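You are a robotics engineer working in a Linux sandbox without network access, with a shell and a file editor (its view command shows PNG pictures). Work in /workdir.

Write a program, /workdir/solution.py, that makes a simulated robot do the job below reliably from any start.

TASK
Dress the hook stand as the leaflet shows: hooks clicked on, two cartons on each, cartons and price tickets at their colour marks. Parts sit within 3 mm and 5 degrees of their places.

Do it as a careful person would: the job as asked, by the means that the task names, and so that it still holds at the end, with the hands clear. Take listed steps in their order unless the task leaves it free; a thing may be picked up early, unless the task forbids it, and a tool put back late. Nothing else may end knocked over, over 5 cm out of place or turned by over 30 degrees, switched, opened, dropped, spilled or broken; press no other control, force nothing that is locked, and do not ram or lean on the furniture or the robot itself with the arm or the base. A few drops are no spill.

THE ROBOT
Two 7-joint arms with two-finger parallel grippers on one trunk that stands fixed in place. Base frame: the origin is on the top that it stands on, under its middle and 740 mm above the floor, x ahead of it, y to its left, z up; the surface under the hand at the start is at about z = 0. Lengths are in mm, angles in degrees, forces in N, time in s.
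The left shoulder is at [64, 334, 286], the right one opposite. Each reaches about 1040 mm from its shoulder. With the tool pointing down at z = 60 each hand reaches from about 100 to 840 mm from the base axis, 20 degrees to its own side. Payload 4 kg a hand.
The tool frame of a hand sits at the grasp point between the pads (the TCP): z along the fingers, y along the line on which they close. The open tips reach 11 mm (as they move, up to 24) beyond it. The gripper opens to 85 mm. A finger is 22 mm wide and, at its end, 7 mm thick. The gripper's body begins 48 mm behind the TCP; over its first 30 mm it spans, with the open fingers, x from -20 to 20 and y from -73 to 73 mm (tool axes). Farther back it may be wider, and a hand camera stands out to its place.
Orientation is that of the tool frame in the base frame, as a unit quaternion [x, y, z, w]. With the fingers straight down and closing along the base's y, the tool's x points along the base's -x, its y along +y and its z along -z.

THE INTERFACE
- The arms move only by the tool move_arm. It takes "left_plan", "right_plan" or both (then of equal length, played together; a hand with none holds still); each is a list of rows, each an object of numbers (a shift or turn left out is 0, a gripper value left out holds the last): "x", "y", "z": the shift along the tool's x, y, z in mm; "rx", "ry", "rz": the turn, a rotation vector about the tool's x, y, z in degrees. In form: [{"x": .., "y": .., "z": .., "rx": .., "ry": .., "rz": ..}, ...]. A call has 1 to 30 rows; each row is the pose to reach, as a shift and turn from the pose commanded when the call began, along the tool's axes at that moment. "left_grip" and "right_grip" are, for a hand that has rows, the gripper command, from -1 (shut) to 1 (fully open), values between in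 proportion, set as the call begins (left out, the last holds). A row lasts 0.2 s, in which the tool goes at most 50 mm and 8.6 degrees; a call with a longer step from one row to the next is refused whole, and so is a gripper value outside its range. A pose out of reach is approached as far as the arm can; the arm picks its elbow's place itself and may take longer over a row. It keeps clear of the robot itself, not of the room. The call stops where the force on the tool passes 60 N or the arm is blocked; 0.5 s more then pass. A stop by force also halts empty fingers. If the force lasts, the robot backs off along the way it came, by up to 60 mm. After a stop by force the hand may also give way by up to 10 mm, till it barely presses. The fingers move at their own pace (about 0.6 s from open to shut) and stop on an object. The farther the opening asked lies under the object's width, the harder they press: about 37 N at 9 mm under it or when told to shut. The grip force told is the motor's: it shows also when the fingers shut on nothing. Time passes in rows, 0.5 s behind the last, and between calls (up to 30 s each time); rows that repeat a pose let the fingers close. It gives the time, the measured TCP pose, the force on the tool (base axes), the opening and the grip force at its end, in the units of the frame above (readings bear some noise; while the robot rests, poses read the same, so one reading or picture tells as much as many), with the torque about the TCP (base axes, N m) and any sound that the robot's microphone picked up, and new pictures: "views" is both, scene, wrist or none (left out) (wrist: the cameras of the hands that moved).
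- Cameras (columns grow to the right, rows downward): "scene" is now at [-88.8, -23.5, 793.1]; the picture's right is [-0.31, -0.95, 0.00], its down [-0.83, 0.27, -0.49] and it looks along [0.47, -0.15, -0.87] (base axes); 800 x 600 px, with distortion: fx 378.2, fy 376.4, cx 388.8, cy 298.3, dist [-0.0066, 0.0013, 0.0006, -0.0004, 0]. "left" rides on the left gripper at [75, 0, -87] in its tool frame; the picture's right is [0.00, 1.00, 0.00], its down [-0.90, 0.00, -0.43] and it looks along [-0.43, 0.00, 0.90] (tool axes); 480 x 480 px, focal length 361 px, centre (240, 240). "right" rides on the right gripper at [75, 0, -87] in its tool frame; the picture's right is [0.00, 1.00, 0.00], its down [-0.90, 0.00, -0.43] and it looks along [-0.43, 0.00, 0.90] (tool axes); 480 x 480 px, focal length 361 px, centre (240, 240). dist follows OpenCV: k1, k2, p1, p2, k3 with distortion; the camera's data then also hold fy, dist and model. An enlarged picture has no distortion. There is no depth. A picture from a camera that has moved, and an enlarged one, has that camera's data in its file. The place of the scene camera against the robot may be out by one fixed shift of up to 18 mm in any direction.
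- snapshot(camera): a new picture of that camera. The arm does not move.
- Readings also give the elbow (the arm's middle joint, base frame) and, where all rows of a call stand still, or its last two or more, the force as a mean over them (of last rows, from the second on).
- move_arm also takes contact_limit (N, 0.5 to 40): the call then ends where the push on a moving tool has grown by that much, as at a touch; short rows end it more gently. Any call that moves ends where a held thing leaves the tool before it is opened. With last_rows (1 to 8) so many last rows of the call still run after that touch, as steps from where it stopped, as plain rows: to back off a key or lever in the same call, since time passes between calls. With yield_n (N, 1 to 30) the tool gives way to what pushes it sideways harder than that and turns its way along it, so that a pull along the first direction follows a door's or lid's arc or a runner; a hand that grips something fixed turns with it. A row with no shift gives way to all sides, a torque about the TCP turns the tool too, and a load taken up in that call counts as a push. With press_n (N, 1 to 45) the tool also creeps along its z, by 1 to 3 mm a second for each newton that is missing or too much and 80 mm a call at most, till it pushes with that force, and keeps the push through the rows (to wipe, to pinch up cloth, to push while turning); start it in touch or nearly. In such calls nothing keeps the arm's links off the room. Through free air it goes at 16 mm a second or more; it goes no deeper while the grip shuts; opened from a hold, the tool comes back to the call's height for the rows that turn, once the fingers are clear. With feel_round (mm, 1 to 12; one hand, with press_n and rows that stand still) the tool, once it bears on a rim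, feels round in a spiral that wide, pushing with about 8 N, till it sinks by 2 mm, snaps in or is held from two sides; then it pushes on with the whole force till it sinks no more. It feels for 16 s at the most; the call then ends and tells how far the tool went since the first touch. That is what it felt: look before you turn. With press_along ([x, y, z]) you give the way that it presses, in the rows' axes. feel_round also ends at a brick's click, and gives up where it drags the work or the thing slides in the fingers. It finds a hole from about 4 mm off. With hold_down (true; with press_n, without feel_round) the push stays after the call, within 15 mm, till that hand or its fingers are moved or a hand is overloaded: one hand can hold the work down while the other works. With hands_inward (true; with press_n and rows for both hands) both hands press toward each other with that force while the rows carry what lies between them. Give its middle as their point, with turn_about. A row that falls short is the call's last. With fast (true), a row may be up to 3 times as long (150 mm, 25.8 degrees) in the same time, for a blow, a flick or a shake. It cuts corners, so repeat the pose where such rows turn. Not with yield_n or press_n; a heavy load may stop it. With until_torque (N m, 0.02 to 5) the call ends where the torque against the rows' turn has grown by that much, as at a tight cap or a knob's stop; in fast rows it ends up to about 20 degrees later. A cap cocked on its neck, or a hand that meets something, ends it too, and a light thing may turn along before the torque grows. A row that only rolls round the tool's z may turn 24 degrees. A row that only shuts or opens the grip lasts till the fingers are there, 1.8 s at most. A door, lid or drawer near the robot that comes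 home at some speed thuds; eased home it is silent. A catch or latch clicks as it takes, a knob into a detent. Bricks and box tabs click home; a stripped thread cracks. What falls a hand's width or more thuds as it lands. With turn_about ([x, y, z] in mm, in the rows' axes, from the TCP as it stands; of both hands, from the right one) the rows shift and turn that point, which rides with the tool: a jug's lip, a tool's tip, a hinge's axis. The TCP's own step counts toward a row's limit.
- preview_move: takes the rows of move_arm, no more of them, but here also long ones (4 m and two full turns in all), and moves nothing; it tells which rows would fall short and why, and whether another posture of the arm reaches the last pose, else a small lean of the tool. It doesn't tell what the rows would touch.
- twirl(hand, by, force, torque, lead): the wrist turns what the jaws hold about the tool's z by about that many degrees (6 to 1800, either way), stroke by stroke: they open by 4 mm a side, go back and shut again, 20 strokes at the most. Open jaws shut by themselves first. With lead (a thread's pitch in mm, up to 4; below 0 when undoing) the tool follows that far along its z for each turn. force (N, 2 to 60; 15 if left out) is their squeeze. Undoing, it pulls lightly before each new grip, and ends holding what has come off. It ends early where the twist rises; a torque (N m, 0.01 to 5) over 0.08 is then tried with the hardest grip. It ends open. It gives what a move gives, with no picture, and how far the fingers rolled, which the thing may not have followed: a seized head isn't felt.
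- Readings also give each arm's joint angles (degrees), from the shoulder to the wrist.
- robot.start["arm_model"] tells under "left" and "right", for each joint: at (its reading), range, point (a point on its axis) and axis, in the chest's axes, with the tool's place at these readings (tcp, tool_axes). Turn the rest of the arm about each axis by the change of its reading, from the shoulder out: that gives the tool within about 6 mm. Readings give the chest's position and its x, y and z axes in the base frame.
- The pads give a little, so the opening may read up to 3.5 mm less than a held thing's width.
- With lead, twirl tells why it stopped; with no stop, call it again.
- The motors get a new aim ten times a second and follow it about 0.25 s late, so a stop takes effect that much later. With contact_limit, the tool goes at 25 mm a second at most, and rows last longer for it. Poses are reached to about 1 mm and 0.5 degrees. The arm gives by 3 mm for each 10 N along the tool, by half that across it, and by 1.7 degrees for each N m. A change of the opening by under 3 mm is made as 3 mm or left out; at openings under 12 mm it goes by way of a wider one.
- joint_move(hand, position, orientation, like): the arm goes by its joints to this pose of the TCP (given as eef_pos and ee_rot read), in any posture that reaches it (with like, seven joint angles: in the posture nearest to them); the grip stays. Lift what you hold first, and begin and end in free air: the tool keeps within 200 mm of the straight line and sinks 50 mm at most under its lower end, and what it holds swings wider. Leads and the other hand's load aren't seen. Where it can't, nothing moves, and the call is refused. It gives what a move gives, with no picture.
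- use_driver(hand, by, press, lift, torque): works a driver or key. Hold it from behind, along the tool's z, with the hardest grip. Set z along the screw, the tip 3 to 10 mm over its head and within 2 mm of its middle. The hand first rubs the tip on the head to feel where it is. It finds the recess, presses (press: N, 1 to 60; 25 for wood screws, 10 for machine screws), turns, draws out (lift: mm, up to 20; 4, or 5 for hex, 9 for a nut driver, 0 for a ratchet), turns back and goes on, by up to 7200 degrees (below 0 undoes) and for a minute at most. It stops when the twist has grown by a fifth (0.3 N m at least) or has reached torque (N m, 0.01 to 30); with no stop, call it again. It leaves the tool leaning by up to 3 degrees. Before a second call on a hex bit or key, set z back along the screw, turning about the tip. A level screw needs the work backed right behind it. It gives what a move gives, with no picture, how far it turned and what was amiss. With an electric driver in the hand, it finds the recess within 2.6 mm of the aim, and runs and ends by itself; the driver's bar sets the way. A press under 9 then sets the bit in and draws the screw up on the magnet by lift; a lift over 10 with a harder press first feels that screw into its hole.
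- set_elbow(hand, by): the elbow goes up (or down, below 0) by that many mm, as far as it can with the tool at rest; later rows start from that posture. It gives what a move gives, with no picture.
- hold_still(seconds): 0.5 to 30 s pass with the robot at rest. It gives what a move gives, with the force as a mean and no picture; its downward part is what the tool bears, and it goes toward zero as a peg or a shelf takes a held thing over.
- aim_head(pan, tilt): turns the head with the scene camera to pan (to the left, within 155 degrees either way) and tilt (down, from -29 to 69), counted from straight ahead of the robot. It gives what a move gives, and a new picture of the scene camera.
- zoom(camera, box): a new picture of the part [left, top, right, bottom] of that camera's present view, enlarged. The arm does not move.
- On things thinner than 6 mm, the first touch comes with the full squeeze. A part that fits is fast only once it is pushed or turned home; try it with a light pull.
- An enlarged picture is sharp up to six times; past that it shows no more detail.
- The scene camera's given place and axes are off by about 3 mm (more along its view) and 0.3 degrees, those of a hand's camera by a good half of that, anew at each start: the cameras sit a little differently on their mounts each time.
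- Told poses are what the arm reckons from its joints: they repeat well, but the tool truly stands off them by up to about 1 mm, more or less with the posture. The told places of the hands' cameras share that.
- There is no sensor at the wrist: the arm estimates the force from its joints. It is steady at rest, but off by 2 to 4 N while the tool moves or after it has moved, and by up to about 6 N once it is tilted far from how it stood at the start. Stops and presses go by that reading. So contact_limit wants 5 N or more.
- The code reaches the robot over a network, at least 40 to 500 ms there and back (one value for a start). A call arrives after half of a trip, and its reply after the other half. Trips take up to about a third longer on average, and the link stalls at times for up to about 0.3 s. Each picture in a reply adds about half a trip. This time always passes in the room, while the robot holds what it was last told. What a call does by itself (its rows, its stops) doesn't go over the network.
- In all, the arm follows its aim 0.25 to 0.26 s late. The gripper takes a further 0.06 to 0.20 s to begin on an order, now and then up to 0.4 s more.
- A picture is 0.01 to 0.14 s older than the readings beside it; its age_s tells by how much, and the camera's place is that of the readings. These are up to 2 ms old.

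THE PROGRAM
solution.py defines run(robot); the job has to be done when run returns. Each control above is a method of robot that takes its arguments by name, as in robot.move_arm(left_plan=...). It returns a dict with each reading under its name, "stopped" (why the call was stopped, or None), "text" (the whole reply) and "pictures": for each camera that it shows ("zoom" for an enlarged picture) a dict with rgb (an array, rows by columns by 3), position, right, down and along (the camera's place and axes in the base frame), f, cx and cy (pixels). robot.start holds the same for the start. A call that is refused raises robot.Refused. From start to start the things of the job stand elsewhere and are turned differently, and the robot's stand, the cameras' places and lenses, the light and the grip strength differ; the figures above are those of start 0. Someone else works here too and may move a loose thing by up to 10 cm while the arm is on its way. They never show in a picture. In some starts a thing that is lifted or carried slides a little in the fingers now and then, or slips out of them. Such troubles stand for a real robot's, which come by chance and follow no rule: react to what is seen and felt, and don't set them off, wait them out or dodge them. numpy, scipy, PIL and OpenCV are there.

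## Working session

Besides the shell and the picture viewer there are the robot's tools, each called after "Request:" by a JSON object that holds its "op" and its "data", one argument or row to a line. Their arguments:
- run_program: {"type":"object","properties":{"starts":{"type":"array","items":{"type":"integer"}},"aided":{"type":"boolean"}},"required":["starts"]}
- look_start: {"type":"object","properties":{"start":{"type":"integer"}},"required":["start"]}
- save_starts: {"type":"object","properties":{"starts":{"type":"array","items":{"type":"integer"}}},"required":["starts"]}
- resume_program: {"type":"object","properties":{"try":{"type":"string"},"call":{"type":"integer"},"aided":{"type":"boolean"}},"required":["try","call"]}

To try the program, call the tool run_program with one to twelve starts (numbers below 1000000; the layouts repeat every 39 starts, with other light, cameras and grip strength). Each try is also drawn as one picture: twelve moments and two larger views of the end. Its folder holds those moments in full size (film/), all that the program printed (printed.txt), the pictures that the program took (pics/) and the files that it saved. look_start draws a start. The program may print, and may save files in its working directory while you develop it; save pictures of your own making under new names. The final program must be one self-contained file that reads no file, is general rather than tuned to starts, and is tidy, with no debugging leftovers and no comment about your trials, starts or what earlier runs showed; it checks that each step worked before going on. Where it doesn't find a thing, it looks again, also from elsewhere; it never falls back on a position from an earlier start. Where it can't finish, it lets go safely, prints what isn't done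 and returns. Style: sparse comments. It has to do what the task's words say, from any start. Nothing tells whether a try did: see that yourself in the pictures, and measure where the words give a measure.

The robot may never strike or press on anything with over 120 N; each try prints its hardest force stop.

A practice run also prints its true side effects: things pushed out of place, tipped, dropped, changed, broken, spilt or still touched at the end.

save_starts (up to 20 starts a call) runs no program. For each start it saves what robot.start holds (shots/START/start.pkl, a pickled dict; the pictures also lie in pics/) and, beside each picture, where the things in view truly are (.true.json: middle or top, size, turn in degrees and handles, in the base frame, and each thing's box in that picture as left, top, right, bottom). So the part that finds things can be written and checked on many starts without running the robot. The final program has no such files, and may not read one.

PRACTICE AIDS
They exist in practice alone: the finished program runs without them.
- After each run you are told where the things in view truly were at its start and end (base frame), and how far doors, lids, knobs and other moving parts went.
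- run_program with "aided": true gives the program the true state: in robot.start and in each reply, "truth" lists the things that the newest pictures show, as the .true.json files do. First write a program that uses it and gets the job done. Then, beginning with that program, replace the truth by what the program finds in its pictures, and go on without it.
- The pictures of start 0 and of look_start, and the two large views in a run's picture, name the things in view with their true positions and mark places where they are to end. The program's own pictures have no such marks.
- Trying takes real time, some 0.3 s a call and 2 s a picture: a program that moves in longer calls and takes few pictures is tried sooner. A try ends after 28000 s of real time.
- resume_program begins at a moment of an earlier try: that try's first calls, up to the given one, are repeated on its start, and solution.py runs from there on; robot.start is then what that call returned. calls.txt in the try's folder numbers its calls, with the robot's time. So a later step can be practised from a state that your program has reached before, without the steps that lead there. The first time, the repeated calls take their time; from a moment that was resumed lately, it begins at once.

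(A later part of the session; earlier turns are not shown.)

```bash
cd /workdir && cat src/b_sight.py src/c_arm.py
```

```text
# ---------------------------------------------------------------- seeing

# Each paint's wedge in log-chroma, counted from the table's colour: direction, where it begins, narrowness.
HUES = {"red": (2, 0.18, 1.2), "green": (-150, 0.14, 0.75), "blue": (122, 0.36, 1.2), "yellow": (-80, 0.28, 1.2)}
GAMMA = 2.2
PRINT_STROKE = 4.0
FAINT_EDGE = 0.02
NOTHING = Boxes([])
CORNERS = np.array(list(itertools.product((-1, 1), repeat=3)), float)
FRAMEWORK = np.array([p for p in itertools.product(np.linspace(-1, 1, 9), repeat=3) if np.sort(np.abs(p))[1] == 1])
Fit = namedtuple("Fit", "X support seen fill")


def ramp(value, low, high):
    return np.clip((value - low) / (high - low), 0, 1)


def camera_of(picture):
    axes = np.stack([picture["right"], picture["down"], picture["along"]], 1)
    return frame(picture["position"], Rotation.from_matrix(axes).as_matrix())


def twist(d):
    return frame(d[:3], Rotation.from_rotvec(d[3:6], degrees=True).as_matrix())


def doubled(v):
    """Directions with their angles doubled, so that their sense doesn't count."""
    return np.stack([v[..., 0] ** 2 - v[..., 1] ** 2, 2 * v[..., 0] * v[..., 1]], -1)


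def sample(image, uv):
    flat = (uv.reshape(len(uv), -1, 2) - 0.5).astype(np.float32)
    return cv2.remap(image, flat, None, cv2.INTER_LINEAR).reshape(uv.shape[:-1] + image.shape[2:])


class View:
    """A picture with its camera's pose, the paints in it and the hand that hides part of it."""

    def __init__(self, picture, camera, balance=None, hand=np.zeros((0, 4))):
        self.picture, self.camera, self.hand = picture, camera, hand
        self.focal = np.array([picture["f"], picture.get("fy", picture["f"])], float)
        self.centre = np.array([picture["cx"], picture["cy"]], float)
        self.rgb = picture["rgb"].astype(np.float32)
        if picture.get("dist") is not None:
            K = np.array([[self.focal[0], 0, self.centre[0]], [0, self.focal[1], self.centre[1]], [0, 0, 1]])
            self.rgb = cv2.undistort(self.rgb, K, np.array(picture["dist"], float))
        self.size = np.array(self.rgb.shape[1::-1])
        r, g, b = cv2.split(np.log(cv2.GaussianBlur(self.rgb, (0, 0), 0.8) + 4))
        tones = np.dstack([r - g, b - g, g])
        self.balance = self.table_tone(tones) if balance is None else balance
        self.u, self.v, self.light = cv2.split(tones - self.balance)
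        self.paints = {}

    def packed(self):
        """A way to get this view back that takes little memory."""
        return functools.partial(View, self.picture, self.camera, self.balance, self.hand)

    def table_tone(self, tones):
        """The commonest tone on the top round the robot."""
        rows, columns = np.mgrid[0:self.size[1]:4, 0:self.size[0]:4].reshape(2, -1)
        x, y, _ = self.ground(np.stack([columns, rows], 1)).T
        tones = tones[rows, columns]
        tones = tones[(np.abs(x - 150) < 300) & (np.abs(y) < 800) & (tones[:, 2] > math.log(60))]
        counts, us, vs = np.histogram2d(tones[:, 0], tones[:, 1], bins=100, range=[[-1, 1], [-1, 1]])
        i, j = np.unravel_index(cv2.GaussianBlur(counts, (0, 0), 1).argmax(), counts.shape)
        near = np.hypot(tones[:, 0] - us[i] - 0.01, tones[:, 1] - vs[j] - 0.01) < 0.05
        return np.median(tones[near], axis=0)

    def toward(self, angle):
        c, s = math.cos(math.radians(angle)), math.sin(math.radians(angle))
        return self.u * c + self.v * s, np.abs(self.v * c - self.u * s)

    def paint(self, name):
        if name not in self.paints:
            if name in HUES:
                direction, start, narrowness = HUES[name]
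                along, across = self.toward(direction)
                share = ramp(along - narrowness * across, start - 0.1, start + 0.06)
            elif name == "stand":
                share = 1 - self.paint("table")
            elif name == "wood":
                share = ramp(np.abs(self.u - 0.19), 0.14, 0.1) * ramp(np.abs(self.v + 0.17), 0.2, 0.15) * ramp(self.light, -0.1, -0.3)
            else:
                along, across = self.toward(112)
                if name == "table":
                    share = ramp(along, 0.08, 0.04) * ramp(along, -0.24, -0.16) * ramp(across, 0.09, 0.05)
                else:
                    share = ramp(along, 0.04, 0.09) * ramp(along, 0.4, 0.3) * ramp(across, 0.13, 0.08)
                share = share * ramp(self.light, -1.5, -1.1)
            self.paints[name] = share.astype(np.float32)
        return self.paints[name]

    def body(self, paint):
        """What may be a thing of this paint; at a glancing angle blue looks grey."""
        return np.maximum(self.paint(paint), 0.7 * self.paint("metal")) if paint == "blue" else self.paint(paint)

    def grain(self):
        """Which way the picture's edges run. Bright metal takes on any colour, so it is known by this."""
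        image = cv2.GaussianBlur(np.log(self.rgb + 25), (0, 0), 0.7)
        du, dv = (cv2.Sobel(image, cv2.CV_32F, *order, scale=1 / 8) for order in ((1, 0), (0, 1)))
        field = doubled(np.stack([dv, -du], -1)).mean(2)
        return field / (np.linalg.norm(field, axis=2, keepdims=True) + FAINT_EDGE ** 2)

    def fine(self):
        """Fine structure, such as wire; a plain edge between two faces doesn't count."""
        image = cv2.GaussianBlur(np.log(self.rgb + 25), (0, 0), 0.7)
        depth = (cv2.morphologyEx(image, cv2.MORPH_CLOSE, disc(3)) - cv2.morphologyEx(image, cv2.MORPH_OPEN, disc(3))).max(2)
        return np.float32(ramp(depth - 2 * np.median(depth), 0.02, 0.09))

    def fingers(self):
        image = np.zeros(self.light.shape, np.uint8)
        for (u, v), depth, radius in zip(*self.project(self.hand[:, :3]), self.hand[:, 3]):
            if depth > 20:
                cv2.circle(image, (round(u), round(v)), round(self.focal[0] * (radius + 2.5) / depth), 1, -1)
        return image

    @property
    def eye(self):
        return self.camera[:3, 3]

    @property
    def scale(self):
        """Pixels per mm on the table in the middle of the picture."""
        return self.focal[0] / np.linalg.norm(self.ground(self.centre) - self.eye)

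    def project(self, points):
        local = (points - self.eye) @ self.camera[:3, :3]
        depth = np.maximum(local[..., 2], 1.0)
        return self.centre + self.focal * local[..., :2] / depth[..., None], depth

    def ground(self, uv, z=0.0):
        flat = (uv - self.centre) / self.focal
        ray = flat @ self.camera[:3, :2].T + self.camera[:3, 2]
        return self.eye + ray * ((z - self.eye[2]) / np.minimum(ray[..., 2:], -1e-3))

    def shows(self, points, blocks=NOTHING, border=6):
        """Which points lie in the picture with neither the hand nor a block before them."""
        uv, depth = self.project(points)
        ok = np.all((uv > border) & (uv < self.size - border), axis=1) & (depth > 20)
        ok[ok] = ~blocks.crossed(self.eye, points[ok], 0.995, -0.4)
        way, balls = points[ok] - self.eye, self.hand[:, :3] - self.eye
        nearest = np.clip(balls @ unit(way).T, 0, np.linalg.norm(way, axis=1))
        miss = (balls ** 2).sum(1)[:, None] - 2 * nearest * (balls @ unit(way).T) + nearest ** 2
        ok[ok] = ~(miss < (self.hand[:, 3:] + 0.6) ** 2).any(0)
        return ok

    def outline(self, boxes):
        """Polygons in the picture that together cover these boxes."""
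        projected = (self.project(carry(F, FRAMEWORK * half)) for F, half in boxes)
        return [cv2.convexHull(np.float32(uv[depth > 20]))[:, 0] for uv, depth in projected if (depth > 20).sum() > 2]

    def depths(self, blocks):
        """For each pixel, the least depth at which a block stands in or next to it."""
        rows, columns = np.mgrid[2:self.size[1]:4, 2:self.size[0]:4]
        flat = (np.stack([columns.ravel(), rows.ravel()], 1) - self.centre) / self.focal
        depth = blocks.entry(self.eye, carry(self.camera, np.column_stack([flat, np.ones(len(flat))])), 1.0)
        depth = cv2.erode(np.float32(depth.clip(0, 5000)).reshape(rows.shape), disc(1))
        return cv2.resize(depth, tuple(self.size), interpolation=cv2.INTER_NEAREST)

    def mask(self, polygons, corner=(0, 0), size=None, grow=0):
        image = np.zeros(tuple((self.size if size is None else size)[::-1]), np.uint8)
        for polygon in polygons:
            cv2.fillPoly(image, [np.int32(np.clip(polygon - corner - 0.5, -9000, 9000) * 16)], 1, shift=4)
        return cv2.dilate(image, np.ones((2 * grow + 1,) * 2))

    def contour(self, shape, X, blocks=None):
        """Points on the shape's edges that face the camera (with `blocks`: and aren't hidden), the way across
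        each edge, and whether it is a crease."""
        eye = carry(inv(X), self.eye)
        sight = unit(shape.points - eye)
        facing = [(face * sight).sum(1) < -0.04 for face in (shape.face_a, shape.face_b)]
        aside = unit(np.cross(shape.along, sight))
        corner, crease = shape.face_a + shape.face_b, facing[0] & facing[1]
        aside *= np.sign(shape.side + (corner * aside).sum(1))[:, None]
        keep = (facing[0] | facing[1] | (shape.side != 0)) & (np.abs((shape.along * sight).sum(1)) < 0.95)
        keep[keep] = ~shape.drawn.crossed(eye, shape.points[keep], 0.997, -0.3)
        if blocks is not None:
            keep[keep] = self.shows(carry(X, shape.points[keep]), blocks)
        points = shape.points + shape.radius[:, None] * (np.where(crease[:, None], unit(corner), aside) - corner)
        P, along = carry(X, points[keep]), shape.along[keep] @ X[:3, :3].T
        uv = self.project(P)[0]
        return P, aside[keep] @ X[:3, :3].T, crease[keep], uv, unit(self.project(P + along)[0] - uv)

    def edges(self, shape, X, paint, reach, blocks, alike=NOTHING):
        """For each visible point on the shape's edges, the picture's edges within `reach` mm across it.
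        Outer edges are those with neither the shape itself nor a thing of like paint behind them."""
        P, aside, crease, uv, tangent = self.contour(shape, X, blocks)
        if len(P) < 4:
            return None
        outer = ~crease & ~Boxes(shape.drawn.at(X)).crossed(self.eye, P + 1.2 * aside, 9.0)
        backed = alike.crossed(self.eye, P + 2 * aside, 9.0)
        normal = tangent[:, ::-1] * (-1, 1)
        scale = ((self.project(P + aside)[0] - uv) * normal).sum(1)
        normal, scale = normal * np.sign(scale)[:, None], np.abs(scale)
        n = math.ceil(2 * (reach * np.median(scale) + 1)) + 5
        steps = np.arange(-n, n + 1) / 2
        taps = uv[:, None] + steps[:, None] * normal[:, None]
        colour = sum(sample(self.rgb, taps + t * tangent[:, None]) for t in (-1.3, 0, 1.3)) / 3
        colour = colour.mean((1, 2), keepdims=True).clip(20) ** (1 - GAMMA) * colour ** GAMMA / GAMMA
        slope = np.sqrt(((colour[:, 6:-2] - colour[:, 2:-6]) ** 2).mean(2))
        table = sample(self.paint("table"), taps)
        onto_table = table[:, 8:] * (1 - table[:, :-8])
        if paint in HUES:
            own, body = sample(self.paint(paint), taps), sample(self.body(paint), taps)
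            tint = sample(self.toward(HUES[paint][0])[0], taps).clip(0.01)
            fades = np.maximum(1 - own[:, 8:], ramp(tint[:, 8:] / tint[:, :-8], 0.75, 0.45))
            leaves = np.max([own[:, :-8] * fades, body[:, :-8] - body[:, 8:], 0.7 * onto_table], axis=0)
            lettering = sample(self.paint(paint), taps + (PRINT_STROKE * scale[:, None] * normal)[:, None])[:, 4:-4]
            leaves *= 1 - 0.8 * lettering * ~backed[:, None]
            within = 0.5 * body[:, :-8] * body[:, 8:]
            gate = np.maximum(leaves * outer[:, None], within * (backed | ~outer)[:, None])
        else:
            gate = np.where(outer[:, None], 0.5 * (1 - table[:, :-8] * table[:, 8:] * 0.6 + onto_table), 0.5)
            outer |= paint == "stand"
        left, middle, right = slope[:, :-2], slope[:, 1:-1], slope[:, 2:]
        strength = ((middle > left) & (middle >= right)) * ramp(middle, 3, 7) * middle / (middle + 10) * gate[:, 1:-1]
        offset = steps[5:-5] + 0.25 * np.clip((right - left) / np.maximum(2 * middle - left - right, 1e-3), -1, 1)
        best = np.argsort(-strength, axis=1)[:, :5]
        offset, strength = (np.take_along_axis(a, best, 1) for a in (offset, strength))
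        return P, aside, offset / scale[:, None], strength, np.hypot(0.35 / scale, 0.25 + 0.5 * crease), outer & ~backed

    def fill(self, shape, X, paint, blocks):
        """Own paint less bare table over the shape's visible faces; for metal, how well the edges run along its own."""
        if paint == "metal":
            *_, uv, tangent = self.contour(shape, X, blocks)
            return (sample(self.grain, uv) * doubled(tangent)).sum(1) if len(uv) else np.zeros(0)
        points = carry(X, shape.inner)
        points = points[self.shows(points, blocks)]
        if not len(points):
            return np.zeros(0)
        uv = self.project(points)[0]
        return sample(self.body(paint), uv) - sample(self.paint("table"), uv)


def levers(F, points, ways):
    """How far the points go along their ways for each mm and degree of a twist in the frame F."""
    return np.hstack([ways @ F[:3, :3], np.radians(np.cross(points - F[:3, 3], ways) @ F[:3, :3])])


def fit(shape, paint, X, views, spread, reach=5.0, about=None, blocks=NOTHING, alike=NOTHING, mount=None):
    """The pose near X (within `spread`, as a twist in the frame `about`) that lays the shape's edges on
    those in the views. With `mount`, the spread of the camera's seat, the views' cameras are set right too."""
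    F = pose(*carry(X, shape.middle), heading(X)) if about is None else about
    prior = 1 / np.array([*spread, *(mount or ())], float) ** 2
    total, start, cameras = np.zeros(len(prior)), X, [view.camera for view in views]
    while True:
        found = [(view, view.edges(shape, X, paint, max(reach, 2.0), blocks, alike)) for view in views]
        found = [(view, e) for view, e in found if e is not None]
        if not found:
            return Fit(X, 0.0, 0, 0.0)
        offset, strength, noise, outer = (np.concatenate([e[i] for _, e in found]) for i in range(2, 6))
        if reach < 0.6:
            break
        J = np.vstack([np.hstack([levers(F, *e[:2])] + [-levers(view.camera, *e[:2])] * bool(mount))
                       for view, e in found])
        share = min(1.0, 40 * len(found) / len(J))
        step = np.zeros(len(prior))
        for width in (0.8, 0.7, 0.6, 0.5, 0.45):
            sigma = np.hypot(width * reach, noise)
            pull = strength * np.exp(-0.5 * ((offset - (J @ step)[:, None]) / sigma[:, None]) ** 2)
            mass = pull.sum(1)
            weight = share * mass / (mass + 0.25) / np.hypot(0.25 * reach, noise) ** 2
            target = (pull * offset).sum(1) / (mass + 1e-9)
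            step = np.linalg.solve(J.T @ (J * weight[:, None]) + np.diag(prior), J.T @ (weight * target) - prior * total)
        total += step
        X = F @ twist(total) @ inv(F) @ start
        if mount:
            for view, camera in zip(views, cameras):
                view.camera = camera @ twist(total[6:])
        reach *= 0.55
    met = ((strength > 0.2) & (np.abs(offset) < 0.4 + 2 * noise[:, None])).any(1)
    fill = np.concatenate([view.fill(shape, X, paint, blocks) for view, _ in found])
    return Fit(X, met[outer].sum() / max(outer.sum(), 8), int(outer.sum()), fill.mean() if len(fill) else 0.0)


def paint_stencil(shape, X, view, slack):
    """The silhouette and, counting against, a ring round it; with the place of its corner in the picture."""
    polygons = view.outline(shape.drawn.at(X))
    corners = np.vstack(polygons)
    low = np.floor(corners.min(0)).astype(int) - 3 * slack - 1
    inside = view.mask(polygons, low, np.ceil(corners.max(0)).astype(int) + 3 * slack + 2 - low)
    ring = cv2.dilate(inside, disc(3 * slack)) - cv2.dilate(inside, disc(slack))
    return np.dstack([inside / max(inside.sum(), 1), ring / -max(float(ring.sum()), 1)]), low


def grain_stencil(shape, X, view, _):
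    *_, uv, tangent = view.contour(shape, X)
    low, pixels = uv.min(0).astype(int), uv.astype(int)
    stencil = np.zeros((*(pixels.max(0) - low + 1)[::-1], 2))
    np.add.at(stencil, tuple((pixels - low).T[::-1]), doubled(tangent) / len(uv))
    return stencil, low


def disc(radius):
    return cv2.getStructuringElement(cv2.MORPH_ELLIPSE, (2 * radius + 1,) * 2)


def match(shape, paint, view, poses, radius, hidden=0.0, count=3):
    """Slide each pose's stencil over the picture, up to `radius` mm each way; the best poses first."""
    scale = view.focal[0] / view.project(carry(poses[0], shape.middle))[1]
    slack, span = max(1, round(2.2 * scale)), int(radius * scale) + 1
    if paint == "metal":
        make, evidence = grain_stencil, cv2.GaussianBlur(view.grain * np.atleast_3d(np.float32(1 - hidden)), (0, 0), 0.8 * scale)
    else:
        body = (view.body(paint) - view.paint("table")) * (1 - hidden)
        make = paint_stencil
        evidence = np.dstack([0.3 * body + 0.7 * cv2.dilate(body, disc(slack)), view.paint(paint) * (1 - hidden)])
    results = []
    for X in poses:
        if view.project(carry(X, shape.hull))[1].min() < 80:
            continue
        stencil, low = make(shape, X, view, slack)
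        window = cv2.warpAffine(evidence, np.float32([[1, 0, span - low[0]], [0, 1, span - low[1]]]),
                                tuple(n + 2 * span for n in stencil.shape[1::-1]), flags=cv2.INTER_NEAREST)
        _, score, _, at = cv2.minMaxLoc(cv2.matchTemplate(window, stencil.astype(np.float32), cv2.TM_CCORR))
        middle = carry(X, shape.middle)
        results.append((score, moved(X, view.ground(view.project(middle)[0] + at - span, middle[2]) - middle)))
    best = []
    for score, X in sorted(results, key=lambda r: -r[0]):
        if len(best) < count and all(shape.differs(X, other) > 14 for _, other in best):
            best.append((score, X))
    return best


def merit(result):
    return result.support + 0.5 * min(result.fill, 0.7)


def same_print(old, new, face):
    """Whether the print on this box lies on the same pixels in both views."""
    inside = cv2.erode(old.mask(old.outline([face])), np.ones((13, 13))) > 0
    if inside.sum() < 300:
        return False
    a, b = (np.log(view.rgb.mean(2) + 10) for view in (old, new))
    a, b = (cv2.GaussianBlur(image, (0, 0), 1) - cv2.GaussianBlur(image, (0, 0), 4) for image in (a, b))
    likeness = {shift: np.corrcoef(a[inside], np.roll(b, shift, (0, 1))[inside])[0, 1]
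                for shift in itertools.product((0, -1, 1, -3, 3), repeat=2)}
    return max(likeness, key=likeness.get) == (0, 0) and likeness[0, 0] > 0.4


def right_way_up(view, X, blocks):
    """A ticket's pose, turned so that the blank strip, or else the hidden one, is at its foot."""
    face = math.copysign(1.5, carry(inv(X), view.eye)[0])
    strips = (carry(X, list(itertools.product([face], range(-20, 21), range(z, z + 8)))) for z in (4, 27))
    foot, head = (sample(view.rgb, view.project(strip)[0]).mean(1).std() * (view.shows(strip, blocks).mean() > 0.4)
                  for strip in strips)
    return X @ pose(z=38, roll=180) if foot > head else X


CUBE = 3.0
CUBES = np.stack(np.mgrid[-40:41, -40:41, 0:75], -1) * CUBE


def nestle(shape, cloud, corner, centre, count=5):
    """The poses, in any turn, in which the shape takes up most of a cloud of cubes round its centre."""
    chance, middle = np.random.default_rng(0), shape.hull.mean(0)

    def scores(turns, places, field):
        points = (shape.hull - middle) @ np.swapaxes(turns.as_matrix(), 1, 2) + places[:, None]
        return ndimage.map_coordinates(field, ((points - corner) / CUBE).T, order=1, cval=-1.0).mean(0)

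    turns = Rotation.from_quat(chance.normal(size=(6000, 4)))
    places = centre + chance.normal(0, 8, (6000, 3))
    fields = {size: ndimage.gaussian_filter(ndimage.maximum_filter(cloud, size), size / 3) for size in (1, 3, 5)}
    kept = np.argsort(-scores(turns, places, fields[5]))[:50]
    for size, step in [(5, 10), (5, 7), (3, 7), (3, 5), (3, 4), (3, 3), (1, 3), (1, 2), (1, 2), (1, 1.5), (1, 1)]:
        kept = np.repeat(kept, 40)
        change = chance.normal(0, step, (len(kept), 6)) * (np.arange(len(kept)) % 40 > 0)[:, None]
        turns, places = Rotation.from_rotvec(1.5 * change[:, 3:], degrees=True) * turns[kept], places[kept] + change[:, :3] / 2
        score = scores(turns, places, fields[size])
        kept = score.reshape(-1, 40).argmax(1) + np.arange(0, len(kept), 40)
    best = []
    for i in sorted(kept, key=lambda i: -score[i]):
        X = frame(places[i], turns[i].as_matrix()) @ frame(-middle)
        if len(best) < count and all(shape.differs(X, other) > 9 for _, other in best):
            best.append((score[i], X))
    return best
# ---------------------------------------------------------------- moving

STRIDE = 45.0


def paced(way, step, reach, turn=8.0):
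    """The way cut into equal rows, its first pose left out."""
    swings = np.abs(np.diff(np.unwrap(reach.solve(np.array(way))[0][:, 0], period=360)))
    costs = [max(d / step, a / turn, s / turn, 1e-6) for (d, a), s in zip(map(apart, way, way[1:]), swings)]
    marks = np.concatenate([[0], np.cumsum(costs)])
    places = np.interp(np.linspace(0, marks[-1], math.ceil(marks[-1]) + 1)[1:], marks, range(len(way)))
    return [between(way[int(s)], way[min(int(s) + 1, len(way) - 1)], s % 1) for s in places]


class Arm:
    """Sends one arm its rows, keeps track of its tool and of where it was at each sound, and takes its pictures."""

    def __init__(self, robot, side):
        self.robot, self.side = robot, side
        self.reach = Reach(robot.start["arm_model"][side], np.array(robot.start["chest position"]))
        self.seats, self.trim, self.mount, self.view = [], np.eye(4), CAMERA, None
        self.heard = {}
        self.take_in(robot.start)
        self.aim = self.tool

    def take_in(self, reply):
        self.reply = reply
        self.tool = frame(self.read("eef_pos"), Rotation.from_quat(self.read("ee_rot")).as_matrix())
        self.gap = float(self.read("finger_gap"))

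    def read(self, name):
        return np.array(self.reply[f"{self.side}_{name}"], float)

    def call(self, control, **arguments):
        try:
            self.take_in(getattr(self.robot, control)(**arguments))
        except self.robot.Refused as refusal:
            raise Trouble(str(refusal)) from refusal
        for sounds in re.findall(r"^heard(.*)", self.reply["text"], re.MULTILINE):
            self.heard.update(dict.fromkeys(re.findall(r"\w+", sounds), self.tool[:3, 3]))
        self.aim = self.tool

    def holding(self):
        return self.read("finger_force") > 4 and self.gap > 1.2

    def develop(self):
        """The camera's place is told more finely than the tool's, so the tool is taken from it."""
        picture = self.reply["pictures"][self.side]
        camera = camera_of(picture)
        seat = inv(CAMERA) @ inv(self.tool) @ camera
        self.seats.append([*seat[:3, 3], *Rotation.from_matrix(seat[:3, :3]).as_rotvec(degrees=True)])
        self.mount = CAMERA @ twist(np.mean(self.seats, axis=0)) @ self.trim
        camera = camera @ self.trim
        self.aim = self.tool = camera @ inv(self.mount)
        self.view = View(picture, camera, self.view and self.view.balance, self.fingers_at(self.tool, self.gap))
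        return self.view

    @staticmethod
    def fingers_at(tool, gap):
        balls = hand_balls(round(gap, 1))
        balls = balls[balls[:, 2] > -90]
        return np.column_stack([carry(tool, balls[:, :3]), balls[:, 3]])

    def foresee(self, tool):
        """The geometry of the view that the camera would have there."""
        view = copy.copy(self.view)
        view.camera, view.hand = tool @ self.mount, self.fingers_at(tool, FULL_GAP)
        return view

    def rows(self, legs, step):
        rows = []
        for leg in legs:
            last = rows[-1] if rows else self.aim
            rows += rows[-1:] + paced([last, *np.reshape(leg, (-1, 4, 4))], step, self.reach)
        return rows

    def send(self, rows, opening=None, look=False, touch=None, preview=False):
        order = {f"{self.side}_plan": [self.row(M) for M in rows]}
        if preview and "fall short" in self.robot.preview_move(**order)["text"]:
            note("  preview falls short")
            raise OutOfReach("the arm would fall short")
        if opening is not None:
            order[f"{self.side}_grip"] = float(np.clip(2 * opening / FULL_GAP - 1, -1, 1))
        if touch is not None:
            order["contact_limit"] = touch
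        self.call("move_arm", views="wrist" if look else "none", **order)
        stopped = self.reply["stopped"]
        if stopped and touch is not None and "as was asked" in stopped:
            return True
        if stopped:
            raise Trouble(stopped)
        self.aim = rows[-1]
        if look:
            self.develop()
        return False

    def go(self, *legs, step=STRIDE, opening=None, look=False, touch=None):
        """Go along the legs, each a pose or a way. Tells whether a touch of `touch` N ended the move."""
        rows = self.rows(legs, step)
        rows += rows[-1:] * (look and touch is None)
        chunks = np.array_split(np.array(rows), math.ceil(len(rows) / 30))
        return any(self.send(chunk, opening, look and chunk is chunks[-1], touch) for chunk in chunks)

    def fly(self, arcs, opening):
        """Go along arcs through free air, in stages, and take a picture. A stage turns the tool by less than half a turn,
        and limits the swing, which twists the upper arm the more, the more upright it stands."""
        rows = self.rows(arcs, STRIDE)
        q = self.reach.solve(np.array([self.aim, *rows]))[0]
        twists = np.abs(np.diff(np.unwrap(q[:, 0], period=360))) * np.interp(q[1:, 1], (0, 25), (1.2, 0.5))
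        turns = np.array([angle for _, angle in map(apart, [self.aim, *rows], rows)])
        spent = np.cumsum(np.maximum(twists / 50, turns / 165).clip(1 / 27))
        ends = np.searchsorted(spent, np.linspace(0, spent[-1], math.ceil(spent[-1]) + 1)[1:-1])
        stages = np.split(np.array(rows + rows[-1:]), ends)
        for stage in stages:
            self.send(stage, opening, stage is stages[-1], preview=True)
            self.raise_elbow()

    def row(self, M):
        step = inv(self.aim) @ M
        values = [*step[:3, 3], *Rotation.from_matrix(step[:3, :3]).as_rotvec(degrees=True)]
        return dict(zip(("x", "y", "z", "rx", "ry", "rz"), map(float, values)))

    def fingers(self, opening):
        self.go(self.aim, opening=opening)

    def joint_move(self, M):
        """Go by the joints to this pose, with the elbow up; false if that is refused."""
        with contextlib.suppress(Trouble):
            self.call("joint_move", hand=self.side, position=M[:3, 3].tolist(), like=self.reach.solve(M)[0][0].tolist(),
                      orientation=Rotation.from_matrix(M[:3, :3]).as_quat().tolist())
            return True
        return False

    def fold(self, M):
        """Go by the joints to this pose; where that is refused, set out from elsewhere."""
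        for stop in (self.reach.home, between(self.tool, M, 0.5), raised(self.reach.home, 100), between(self.reach.home, M, 0.5)):
            if self.joint_move(M):
                return
            if not self.joint_move(stop):
                with contextlib.suppress(OutOfReach):
                    self.send(self.rows([moved(self.tool, (self.reach.home - self.tool)[:3, 3] / 3)], STRIDE), preview=True)
        if not self.joint_move(M):
            raise Trouble(f"the {self.side} arm can't change its posture")

    def raise_elbow(self):
        """Undo the upper arm's twist with the tool at rest. Near upright, the elbow's height doesn't tell it."""
        q, _, elbow = self.reach.solve(self.tool)
        twist = abs(self.read("joint angles")[2])
        if q[0, 1] < 12 and 35 < twist < 100:
            self.joint_move(self.tool)
        elif twist > 35 or np.linalg.norm(elbow[0] - self.read("elbow")) > 70:
            self.call("set_elbow", hand=self.side, by=200)

    def straighten(self):
        """Back to the posture for which moves are planned."""
        if np.abs(self.read("joint angles") - self.reach.solve(self.tool)[0]).max() > 90:
            up = raised(self.tool, max(10.0, HIGH - self.tool[2, 3]))
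            for share in (0.0, 0.1, 0.25):
                with contextlib.suppress(OutOfReach):
                    self.send(self.rows([moved(up, share * (self.reach.home - up)[:3, 3])], STRIDE), preview=True)
                    break
            self.fold(self.reach.home)

    def wait(self):
        self.call("hold_still", seconds=1.0)
```

```bash
cd /workdir && cat src/d_world.py
```

```text
# ---------------------------------------------------------------- what stands where

CELL, BARE_SHARE = 20.0, 0.2
GRID = np.stack(np.meshgrid(np.arange(-700, 900, CELL), np.arange(-1300, 1300, CELL), [0.0], indexing="ij"), -1)[:, :, 0]
CELLS = GRID.reshape(-1, 3)
RESTING, TIPPED = (5, 5, 0.7, 0.5, 0.5, 8), (5, 5, 0.7, 0.5, 12, 8)
LEANING, STUDIED = (6, 6, 5, 8, 8, 8), (1.5, 1.5, 0.7, 1, 1, 2)
HEAD_POLE = [box((-50, 50), (-50, 50), (0, 42)), box((-38, 38), (-37, 37), (40, 68)), box((-33, 33), (-32, 32), (60, 100)),
             box((-110, 82), (-30, 30), (90, 120)), box((-110, 22), (-25, 25), (115, 850))]
Hint = namedtuple("Hint", "paint spot size eye unpack")


class Part:
    """X is its pose if known; `on_stand` the same against the stand that bears it; `job` is set once it sits right."""

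    def __init__(self, shape, paint):
        self.shape, self.paint = shape, paint
        self.X = self.on_stand = self.job = self.last_seen = None
        self.range, self.spread, self.tried = math.inf, RESTING, []
        self.unsearched, self.unstudied = np.ones((2, len(CELLS)))

    def forget(self):
        self.last_seen = self.last_seen if self.X is None else self.middle
        self.X = self.on_stand = self.job = None
        self.unsearched, self.unstudied = np.ones((2, len(CELLS)))

    def odds(self, pockets):
        """How likely the part is at each cell, before any search."""
        spots = [(self.last_seen, 100, 80)] * (self.last_seen is not None)
        spots += [(P[:3, 3], 15, 40) for P in pockets if self.shape is TICKET]
        return 1 + sum(weight * np.exp(-np.linalg.norm((CELLS - spot)[:, :2], axis=1) / spread) for spot, weight, spread in spots)

    def is_fresh(self, tool):
        """A hold that has twice led nowhere isn't tried again."""
        return sum(max(apart(tool, old)) < 13 for old in self.tried) < 2

    @property
    def middle(self):
        return carry(self.X, self.shape.middle)


def pocket(shape, X):
    """The rack's pocket, none or one, in which a part stands."""
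    racked = shape is TICKET and X[2, 2] > 0.9 and -4 < X[2, 3] - RACK_FLOOR < 2.5
    return [level(X @ pose(z=4.5), 0.0)] if racked else []


def rack(pockets):
    return [b for P in pockets for b in POCKET.at(P)]


def askew(shape, X):
    """How freely an upright part may have moved; a racked ticket can tip in its pocket."""
    return RESTING if shape.is_level(X) else TIPPED


def lies_flat(shape, X):
    return shape is TICKET and X[2, 0] > 0.8


def find_stand(view, spots, blocks=NOTHING):
    """The stand, in any turn, with its middle near one of these spots."""
    hits = []
    for spot in spots:
        poses = [pose(*spot, 0, yaw) @ pose(-STAND.middle[0]) for yaw in range(0, 360, 15)]
        hits += match(STAND, "stand", view, poses, 70, count=2)
    hits = sorted(hits, key=lambda hit: -hit[0])[:8]
    fits = [fit(STAND, "stand", X, [view], (30, 30, 6, 0.3, 0.3, 12), 20, blocks=blocks) for _, X in hits]
    return max(fits, key=merit, default=Fit(None, 0.0, 0, 0.0))


def arm_boxes(working, folded):
    """From the two shoulders: the working arm's base, and the rest of the robot."""
    rest = [box((-48, 48), (-48, 48), (0, 170), pose(*folded[:2])), box((-130, 55), (-95, 95), (170, 800), pose(*folded[:2]))]
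    return [box((-48, 48), (-48, 48), (0, 345), pose(*working[:2]))], HEAD_POLE + rest


class World:
    def __init__(self, stand, *shoulders):
        self.stand, self.shoulders = stand, shoulders
        self.own_base, self.robot = arm_boxes(*shoulders)
        self.parts = [Part(HOOK, "metal") for _ in STATIONS]
        self.parts += [Part(shape, colour) for shape in (CARTON, CARTON, TICKET) for colour in COLOURS]
        self.bare, self.votes = None, np.zeros((2, len(CELLS)))
        self.top, self.room, self.strangers, self.pockets, self.colours = None, [], [], [], ()
        self.hints = []

    def swapped(self):
        """The same world with the other arm at work."""
        world = copy.copy(self)
        world.shoulders = self.shoulders[::-1]
        world.own_base, world.robot = arm_boxes(*world.shoulders)
        return world

    def known(self, without=()):
        return [part for part in self.parts if part.X is not None and part not in without]

    def things(self, without=()):
        return [b for part in self.known(without) for b in part.shape.solid.at(part.X)] + rack(self.pockets)

    def obstacles(self, without=()):
        fixed = self.robot + self.own_base + self.room + self.strangers
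        return Boxes(STAND.solid.at(self.stand) + self.things(without) + fixed)

    def screens(self, without=()):
        """What may stand between a camera and a part."""
        seen = [b for part in self.known(without) for b in part.shape.drawn.at(part.X)]
        return seen + rack(self.pockets) + STAND.solid.at(self.stand) + HEAD_POLE + self.own_base

    def alike(self, part):
        """What else has this part's paint."""
        boxes = [b for other in self.known([part]) if other.paint == part.paint for b in other.shape.drawn.at(other.X)]
        return Boxes(boxes + [mark for mark, colour in zip(Boxes(MARKS).at(self.stand), self.colours) if colour == part.paint])

    def set_stand(self, S):
        self.stand = S
        for part in self.parts:
            if part.on_stand is not None:
                part.X = S @ part.on_stand

    def marks(self, views, S):
        """For each station, how much of each colour its mark shows, summed over the points in view; and their number."""
        shown, count = np.zeros((len(STATIONS), len(COLOURS))), np.zeros(len(STATIONS))
        blocks = Boxes(self.things() + STAND.solid.at(S))
        for view, (i, (F, half)) in itertools.product(views, enumerate(MARKS)):
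            points = carry(S @ F, [(x * half[0], y * half[1], 1) for x in (-0.5, 0.5) for y in np.linspace(-0.85, 0.85, 7)])
            uv = view.project(points[view.shows(points, blocks)])[0]
            if len(uv):
                shown[i] += [sample(view.paint(colour), uv).sum() for colour in COLOURS]
                count[i] += len(uv)
        return shown, count

    def depth_on_top(self, points):
        """How far inside the top's outline the points lie."""
        low, high = self.top
        return np.minimum(points[..., :2] - low, high - points[..., :2]).min(-1)

    def chart(self, view):
        """Note where this view shows bare table; from that, the top's outline and what else stands on it."""
        uv, depth = view.project(CELLS)
        paint = cv2.blur(view.paint("table") * ramp(view.light, -0.9, -0.6), (7, 7))
        known = STAND.solid.at(self.stand) + self.things()
        seen = view.shows(CELLS, Boxes(known)) & (depth < 1100)
        self.votes += [seen & (sample(paint, uv) > 0.93), seen]
        self.bare = np.uint8(self.votes[0] > BARE_SHARE * self.votes[1]).reshape(GRID.shape[:2])
        _, labels, stats, _ = cv2.connectedComponentsWithStats(
            cv2.morphologyEx(self.bare, cv2.MORPH_OPEN, np.ones((3, 3))), connectivity=4)
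        top = np.isin(labels, 1 + np.flatnonzero(stats[1:, cv2.CC_STAT_AREA] > 60))
        rows, columns = np.flatnonzero(top.sum(1) > 14), np.flatnonzero(top.sum(0) > 5)
        if not len(rows) or not len(columns):
            return
        low, high = GRID[rows[0], columns[0], :2] - CELL / 2, GRID[rows[-1], columns[-1], :2] + CELL / 2
        self.top = low, high
        far, tall = 3000, (-100, 2000)
        self.room = [box((-far, low[0]), (-far, far), tall), box((-far, far), (-far, low[1] - 170), tall),
                     box((-far, far), (high[1] + 170, far), tall)]
        unseen = (self.depth_on_top(GRID) > 0) & (self.bare == 0)
        explained = Boxes(known + self.robot + self.own_base)
        unseen &= ~explained.crossed(ZENITH, CELLS, 1.0, 25.0).reshape(unseen.shape)
        unseen = cv2.morphologyEx(np.uint8(unseen), cv2.MORPH_OPEN, np.ones((5, 5)))
        unseen = cv2.morphologyEx(unseen, cv2.MORPH_CLOSE, np.ones((7, 7)))
        self.strangers = []
        for x, row in zip(GRID[:, 0, 0], unseen):
            ends = GRID[0, :, 1][np.flatnonzero(np.diff(row, prepend=0))].reshape(-1, 2) - CELL / 2
            self.strangers += [box((x - CELL / 2, x + CELL / 2), ys, (0, 280)) for ys in ends]

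    def in_sight(self, view, spots=CELLS + (0, 0, 20)):
        """The spots at which this view would show a part well."""
        near = np.linalg.norm(spots - view.eye, axis=1) < 570
        near[near] = view.shows(spots[near], Boxes(self.screens()), 40)
        return near

    def open_ground(self):
        taken = Boxes(self.robot + self.own_base + self.strangers).crossed(ZENITH, CELLS)
        return (self.depth_on_top(CELLS) > 0) * np.where(taken, 0.2, 1.0)

    def likely(self, parts):
        """How much each cell is worth searching for these parts."""
        return sum(part.odds(self.pockets) * part.unsearched for part in parts) * self.open_ground()

    def lead(self, parts):
        """The likeliest patch that may be one of these parts, if it is worth more than a search."""
        ground = self.open_ground()
        odds = {paint: ground * sum(part.odds(self.pockets) * part.unstudied for part in parts if part.paint == paint)
                for paint in {part.paint for part in parts}}

        def worth(hint):
            near = odds[hint.paint][np.linalg.norm((CELLS - hint.spot)[:, :2], axis=1) < 35]
            return near.mean() * hint.size ** 2 * (0.3 if hint.paint == "metal" else 1.0) if len(near) else 0.0

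        best = max((hint for hint in self.hints if hint.paint in odds), key=worth, default=None)
        return best if best and worth(best) > 0.02 * self.likely(parts).max() else None

    def measure(self, part, X, views, reach=6.0, spread=None):
        X = raised(X, RACK_FLOOR - X[2, 3]) if pocket(part.shape, X) and spread != LEANING else X
        blocks = Boxes(self.screens([part]) + rack(pocket(part.shape, X)))
        return fit(part.shape, part.paint, X, views, spread or part.spread, reach, blocks=blocks, alike=self.alike(part))

    def measure_stand(self, view, reach):
        blocks = Boxes(self.things() + HEAD_POLE + self.own_base)
        return fit(STAND, "stand", self.stand, [view], (reach, reach, 0.7, 0.15, 0.15, reach / 4), reach, blocks=blocks)

    def note_pockets(self, view):
        """The rack's pockets are kept in mind when their tickets have gone, for as long as the rack is there."""
        filled = [P for part in self.known() if part.on_stand is None for P in pocket(part.shape, part.X)]
        self.pockets = filled + [P for P in self.pockets if all(apart(P, Q)[0] > 18 for Q in filled)
                                 and share_round(view, "table", P[:3, 3], (8, 16)) < 0.7]

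    def check(self, view, skip=()):
        """Measure anew the loose parts in this view, and forget those that have gone."""
        for part in self.known(skip):
            distance = np.linalg.norm(part.middle - view.eye)
            if part.on_stand is not None or distance > 600 or not view.shows(part.middle[None], border=0)[0]:
                continue
            result = self.measure(part, part.X, [view], 3.0)
            if not is_sound(result, part.shape):
                result = max(result, self.measure(part, part.X, [view], 7.0), key=merit)
            gone = result.fill < (0.15 if part.shape is HOOK else -0.4) or distance < 330 and result.support < 0.4
            if is_sound(result, part.shape):
                if distance < min(part.range + 30, 350) or part.shape.differs(part.X, result.X) > 7:
                    part.X, part.range = result.X, distance
            elif gone and result.seen > 25 and shows_face(view, part.shape, part.X):
                note("  lost", part.paint, six(part.X), np.round(result[1:], 2))
                part.forget()

    def search(self, views, skip=()):
        """Look in the last view for the parts whose places aren't known. One that hasn't been seen before
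        stands upright, and must agree with all the views; any other patch is noted, to be studied."""
        view = views[-1]
        for paint in (*COLOURS, "metal"):
            self.hints = [hint for hint in self.hints if hint.paint != paint or not self.in_sight(view, hint.spot[None])[0]]
            for spot, size in self.blobs(view, paint) if self.missing(paint, skip) else ():
                hidden = self.explained(view, paint)
                if sample(hidden, spot[None])[0] > 0.5:
                    continue
                kinds = {part.shape: part for part in self.missing(paint, skip) if part.last_seen is None}.values()
                found = [(result, part) for part in kinds for result in self.identify(views, part, spot, hidden)]
                if found:
                    result, part = max(found, key=lambda pair: merit(pair[0]))
                    self.enter(part, result.X, view, askew(part.shape, result.X))
                    note("  found", len(part.shape.points), paint, six(part.X), np.round(result[1:], 2))
                else:
                    self.hints.append(Hint(paint, view.ground(spot, 20.0), size, view.eye, view.packed()))
        self.note_pockets(view)
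        passed = np.where(self.in_sight(view), 0.25, 1.0)
        for part in self.parts:
            part.unsearched *= passed

    def missing(self, paint, skip=()):
        return [part for part in self.parts if part.paint == paint and part.X is None and part not in skip]

    def enter(self, part, X, view, spread):
        part.X, part.range, part.spread = X, np.linalg.norm(carry(X, part.shape.middle) - view.eye), spread
        if part.shape is CARTON and X[2, 2] > 0.9 and X[2, 3] > 50 and self.on_plate(X[:3, 3]):
            part.on_stand = inv(self.stand) @ X
        self.hints = [hint for hint in self.hints if hint.paint != part.paint
                      or not Boxes(part.shape.solid.at(X)).crossed(hint.eye, hint.spot[None], 2.0, 8.0)[0]]

    def explained(self, view, paint):
        """The pixels where known things, or things too bulky for a part, may show this paint."""
        stand = STAND.solid.at(self.stand)
        boxes = [b for part in self.known() if paint in ("metal", part.paint) for b in part.shape.solid.at(part.X)]
        rows, columns = np.mgrid[2:view.size[1]:4, 2:view.size[0]:4]
        other = np.max([view.paint(name) for name in ("table", "wood", *COLOURS)], axis=0) < 0.5
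        other = np.uint8(other & (view.mask(view.outline(stand), grow=3) + view.fingers == 0))[rows, columns]
        other = cv2.morphologyEx(other, cv2.MORPH_OPEN, disc(1))
        other = cv2.morphologyEx(other, cv2.MORPH_CLOSE, disc(math.ceil(14 * view.scale / 4)))
        bulk = cv2.dilate(cv2.morphologyEx(other, cv2.MORPH_OPEN, disc(math.ceil(30 * view.scale / 4))), disc(1))
        if paint in HUES:
            known = view.mask(view.outline(boxes + Boxes(MARKS).at(self.stand)), grow=3)
        else:
            known = view.mask(view.outline(boxes + stand[1:] + SEAMS.at(self.stand)), grow=2) | view.fingers
            ground = view.ground(np.stack([columns.ravel(), rows.ravel()], 1))
            bulk |= ((self.depth_on_top(ground) < 12) | Boxes(self.robot + self.own_base).crossed(view.eye, ground)).reshape(rows.shape)
        return np.float32(known | cv2.resize(bulk, tuple(view.size), interpolation=cv2.INTER_NEAREST))

    def shown(self, view, paint):
        """The pixels that show this paint with nothing known to account for it."""
        if paint in HUES:
            return cv2.morphologyEx(view.paint(paint), cv2.MORPH_CLOSE, disc(4)) * (1 - self.explained(view, paint))
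        plate = view.mask(view.outline(STAND.solid.at(self.stand)[:1]), grow=2)
        marks = view.mask(view.outline(Boxes(MARKS).at(self.stand)), grow=3)
        painted = sum(view.paint(colour) for colour in COLOURS).clip(0, 1)
        sheen = cv2.morphologyEx(view.light, cv2.MORPH_OPEN, np.ones((math.ceil(40 * view.scale),) * 2))
        dark = np.maximum(sheen, np.median(view.light[plate > 0]) if plate.any() else 0.0)
        silver = view.paint("metal") * np.where(plate, ramp(view.light - dark, 0.35, 0.55), 1.0)
        fine = view.fine * (1 - view.mask(view.outline(rack(self.pockets)), grow=3))
        return np.float32(np.maximum(fine, silver) * (1 - cv2.dilate(painted, disc(4)) * (1 - marks)) * (1 - self.explained(view, paint)))

    def blobs(self, view, paint):
        """Patches that could be a part of this paint: their middles and sizes (up to 1), the plainest first."""
        shown = self.shown(view, paint)
        if paint == "metal":
            scale = view.focal[0] / view.eye[2]
            density = cv2.GaussianBlur(shown, (0, 0), 17 * scale)
            peaks = (density == cv2.dilate(density, np.ones((int(50 * scale),) * 2))) & (density > 0.06)
            middles, sizes = np.argwhere(peaks)[:, ::-1] + 0.5, np.minimum(density[peaks] / 0.3, 1)
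            spots = view.ground(middles, 12.0)
        else:
            _, _, stats, middles = cv2.connectedComponentsWithStats(np.uint8(shown > 0.5))
            middles = middles[1:] + 0.5
            spots = view.ground(middles, 25.0)
            area = stats[1:, cv2.CC_STAT_AREA] * (view.project(spots)[1] / view.focal[0]) ** 2
            sizes = np.minimum(area / 900, 1) * (area > 100) * (area < 16000)
        distance = np.linalg.norm(spots - view.eye, axis=1)
        worth = sizes * (distance < 650) * (self.depth_on_top(spots) > -30) / distance ** 2
        worth *= np.where(view.shows(spots, border=30), 1, 0.1)
        ranked = (i for i in np.argsort(-worth) if worth[i] > 0)
        return [(middles[i], sizes[i]) for i in ranked
                if self.on_plate(spots[i], 60) or share_round(view, "table", spots[i], (50, 65)) > 0.2][:8]

    def on_plate(self, points, margin=0.0):
        return np.all(np.abs(carry(inv(self.stand), points)[..., :2] - (50, 0)) < np.array([85, 190]) + margin, axis=-1)

    def can_be(self, shape, X):
        """No part is sunk into the table or the plate."""
        return Boxes([TABLE, STAND.solid.at(self.stand)[0]]).clearance(carry(X, shape.hull), 0.0) > -(4 if shape is HOOK else 2.5)

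    def identify(self, views, part, spot, hidden):
        """Upright poses in which the part may be the patch at this spot of the last view."""
        view, shape = views[-1], part.shape
        rest = pose(z=RACK_FLOOR) if shape is TICKET else shape.rests[0]
        x, y, z = view.ground(spot, carry(rest, shape.middle)[2])
        if shape is TICKET and share_round(view, "wood", (x, y, z), (12, 24, 34)) < 0.1:
            return
        poses = [pose(x, y, 0, yaw) @ rest for yaw in range(0, 360 // len(shape.twins), 6 if shape is HOOK else 12)]
        for score, X in match(shape, part.paint, view, poses, 38, hidden, 4):
            if score < 0.35:
                continue
            X = self.measure(part, X, [view], 3.0 if shape is HOOK else 6.0, RESTING).X
            near = [v for v in views if np.linalg.norm(v.eye - X[:3, 3]) < 620]
            if any(v.shows(carry(X, shape.hull)).mean() > 0.85 for v in near):
                result = self.measure(part, X, near, 4.0, RESTING)
                if shape is TICKET and result.support < 0.85:
                    other = self.measure(part, X, near, 6.0, TIPPED)
                    result = other if merit(other) > merit(result) + 0.08 else result
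                if is_sound(result, shape) and (shape is not TICKET or shows_rack(view, result.X[:3, 3])):
                    yield result

    def carve(self, views, paint, spot):
        """A cloud of cubes round a spot, each with the views' votes for and against this paint;
        its corner, and the middle and size (in cubes) of its thickest lump."""
        cubes, pro, con, screens = CUBES + (*spot[:2], 0), 0.0, 0.0, Boxes(self.screens())
        for view in views:
            shown = cv2.dilate(self.shown(view, paint), disc(1))
            unclear = np.max([shown, self.explained(view, paint), view.fingers, view.body(paint) * (paint in HUES)], axis=0)
            uv, depth = view.project(cubes)
            pro = pro + sample(shown, uv)
            con = con + sample(np.float32(1 - unclear), uv) * (depth < sample(view.depths(screens), uv) + 8)
        cloud = (pro - 1.5 * con) / np.maximum(pro + con, max(2, 0.6 * len(views)))
        cloud[self.on_plate(cubes) & (cubes[..., 2] < PLATE - 1)] = -1
        solid = np.float32(cloud > 0.55)
        nearness = np.exp(-(np.linalg.norm(cubes - spot, axis=-1) / 90) ** 2)
        peak = cubes[np.unravel_index((ndimage.gaussian_filter(solid, 5) * nearness).argmax(), solid.shape)]
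        lump = cubes[(solid > 0) & (np.linalg.norm(cubes - peak, axis=-1) < 75)]
        return cloud, cubes[0, 0, 0], lump.mean(0) if len(lump) else spot, len(lump)

    def lying(self, part, view, spot):
        """For each side that the part can lie on, its likeliest pose on the table or the plate near this spot."""
        floor, hidden = pose(*spot[:2], PLATE * self.on_plate(spot)), self.explained(view, part.paint)
        turns = ([floor @ pose(yaw=yaw) @ rest for yaw in range(0, 360, 8)] for rest in part.shape.rests)
        return [hit for poses in turns for hit in match(part.shape, part.paint, view, poses, 40, hidden, 1) if hit[0] > 0.35]

    def make_out(self, views, paint, cloud, corner, centre):
        """Enter the missing part that this lump is, however it lies."""
        found = []
        for part in {part.shape: part for part in sorted(self.missing(paint), key=lambda p: p.last_seen is not None)}.values():
            for score, X in nestle(part.shape, cloud, corner, centre) + self.lying(part, views[-1], centre):
                if score > 0.2:
                    result = self.measure(part, X, views, 5.0, LEANING)
                    result = self.measure(part, result.X, views, 3.0, LEANING)
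                    note("  try", len(part.shape.points), round(score, 2), six(X), six(result.X), np.round(result[1:], 2))
                    good = is_sound(result, part.shape) or len(views) > 3 and is_likely(result, part.shape)
                    if good and self.can_be(part.shape, result.X):
                        found.append((merit(result) + 0.3 * score + 0.3 * (part.shape is CARTON), result.X, part))
        if found:
            _, X, part = max(found, key=lambda item: item[0])
            X = max((X @ twin for twin in part.shape.twins), key=lambda Y: 2 * Y[2, 0] + Y[2, 1])
            if part.shape is TICKET:
                screens = Boxes(self.screens())
                view = max(views, key=lambda v: face_on(v, X) * v.shows(carry(X, TICKET.inner), screens).mean() ** 2)
                X = right_way_up(view, X, screens)
            self.enter(part, X, views[-1], STUDIED)
            note("  made out", len(part.shape.points), paint, six(part.X))
        return bool(found)


def face_on(view, X):
    return abs(unit(carry(inv(X), view.eye) - TICKET.middle)[0])


def shows_face(view, shape, X):
    """A ticket can't be measured edge on."""
    return shape is not TICKET or face_on(view, X) > 0.25


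def parallax(views, point):
    rays = unit(np.array([view.eye for view in views]) - point)
    return math.degrees(math.acos(min((rays @ rays.T).min(), 1.0)))


def share_round(view, paint, spot, radii):
    """The share of a paint on these rings round a spot."""
    rings = np.array([pose(*spot[:2], 4, yaw) @ (r, 0, 0, 1) for r in radii for yaw in range(0, 360, 12)])[:, :3]
    rings = rings[view.shows(rings)]
    return sample(view.paint(paint), view.project(rings)[0]).mean() if len(rings) else 0.0


def shows_rack(view, spot):
    return share_round(view, "wood", spot, (10, 16, 22)) > max(0.1, 2 * share_round(view, "table", spot, (10, 16, 22)))


def is_sound(result, shape):
    """Whether a fit is good enough to tell a new find."""
    if shape is HOOK:
        return result.support + result.fill > 1.25 and result.fill > 0.5 and result.seen > 90
    return result.support > 0.62 and merit(result) > 0.92 and result.seen > 40


def is_likely(result, shape):
    """Whether a fit is good enough to confirm a part where it is expected."""
    if shape is HOOK:
        return result.fill > 0.45 and result.support > max(0.35, min(0.5, 1.15 - result.fill))
    return result.support > 0.5 and result.fill > 0.2
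```

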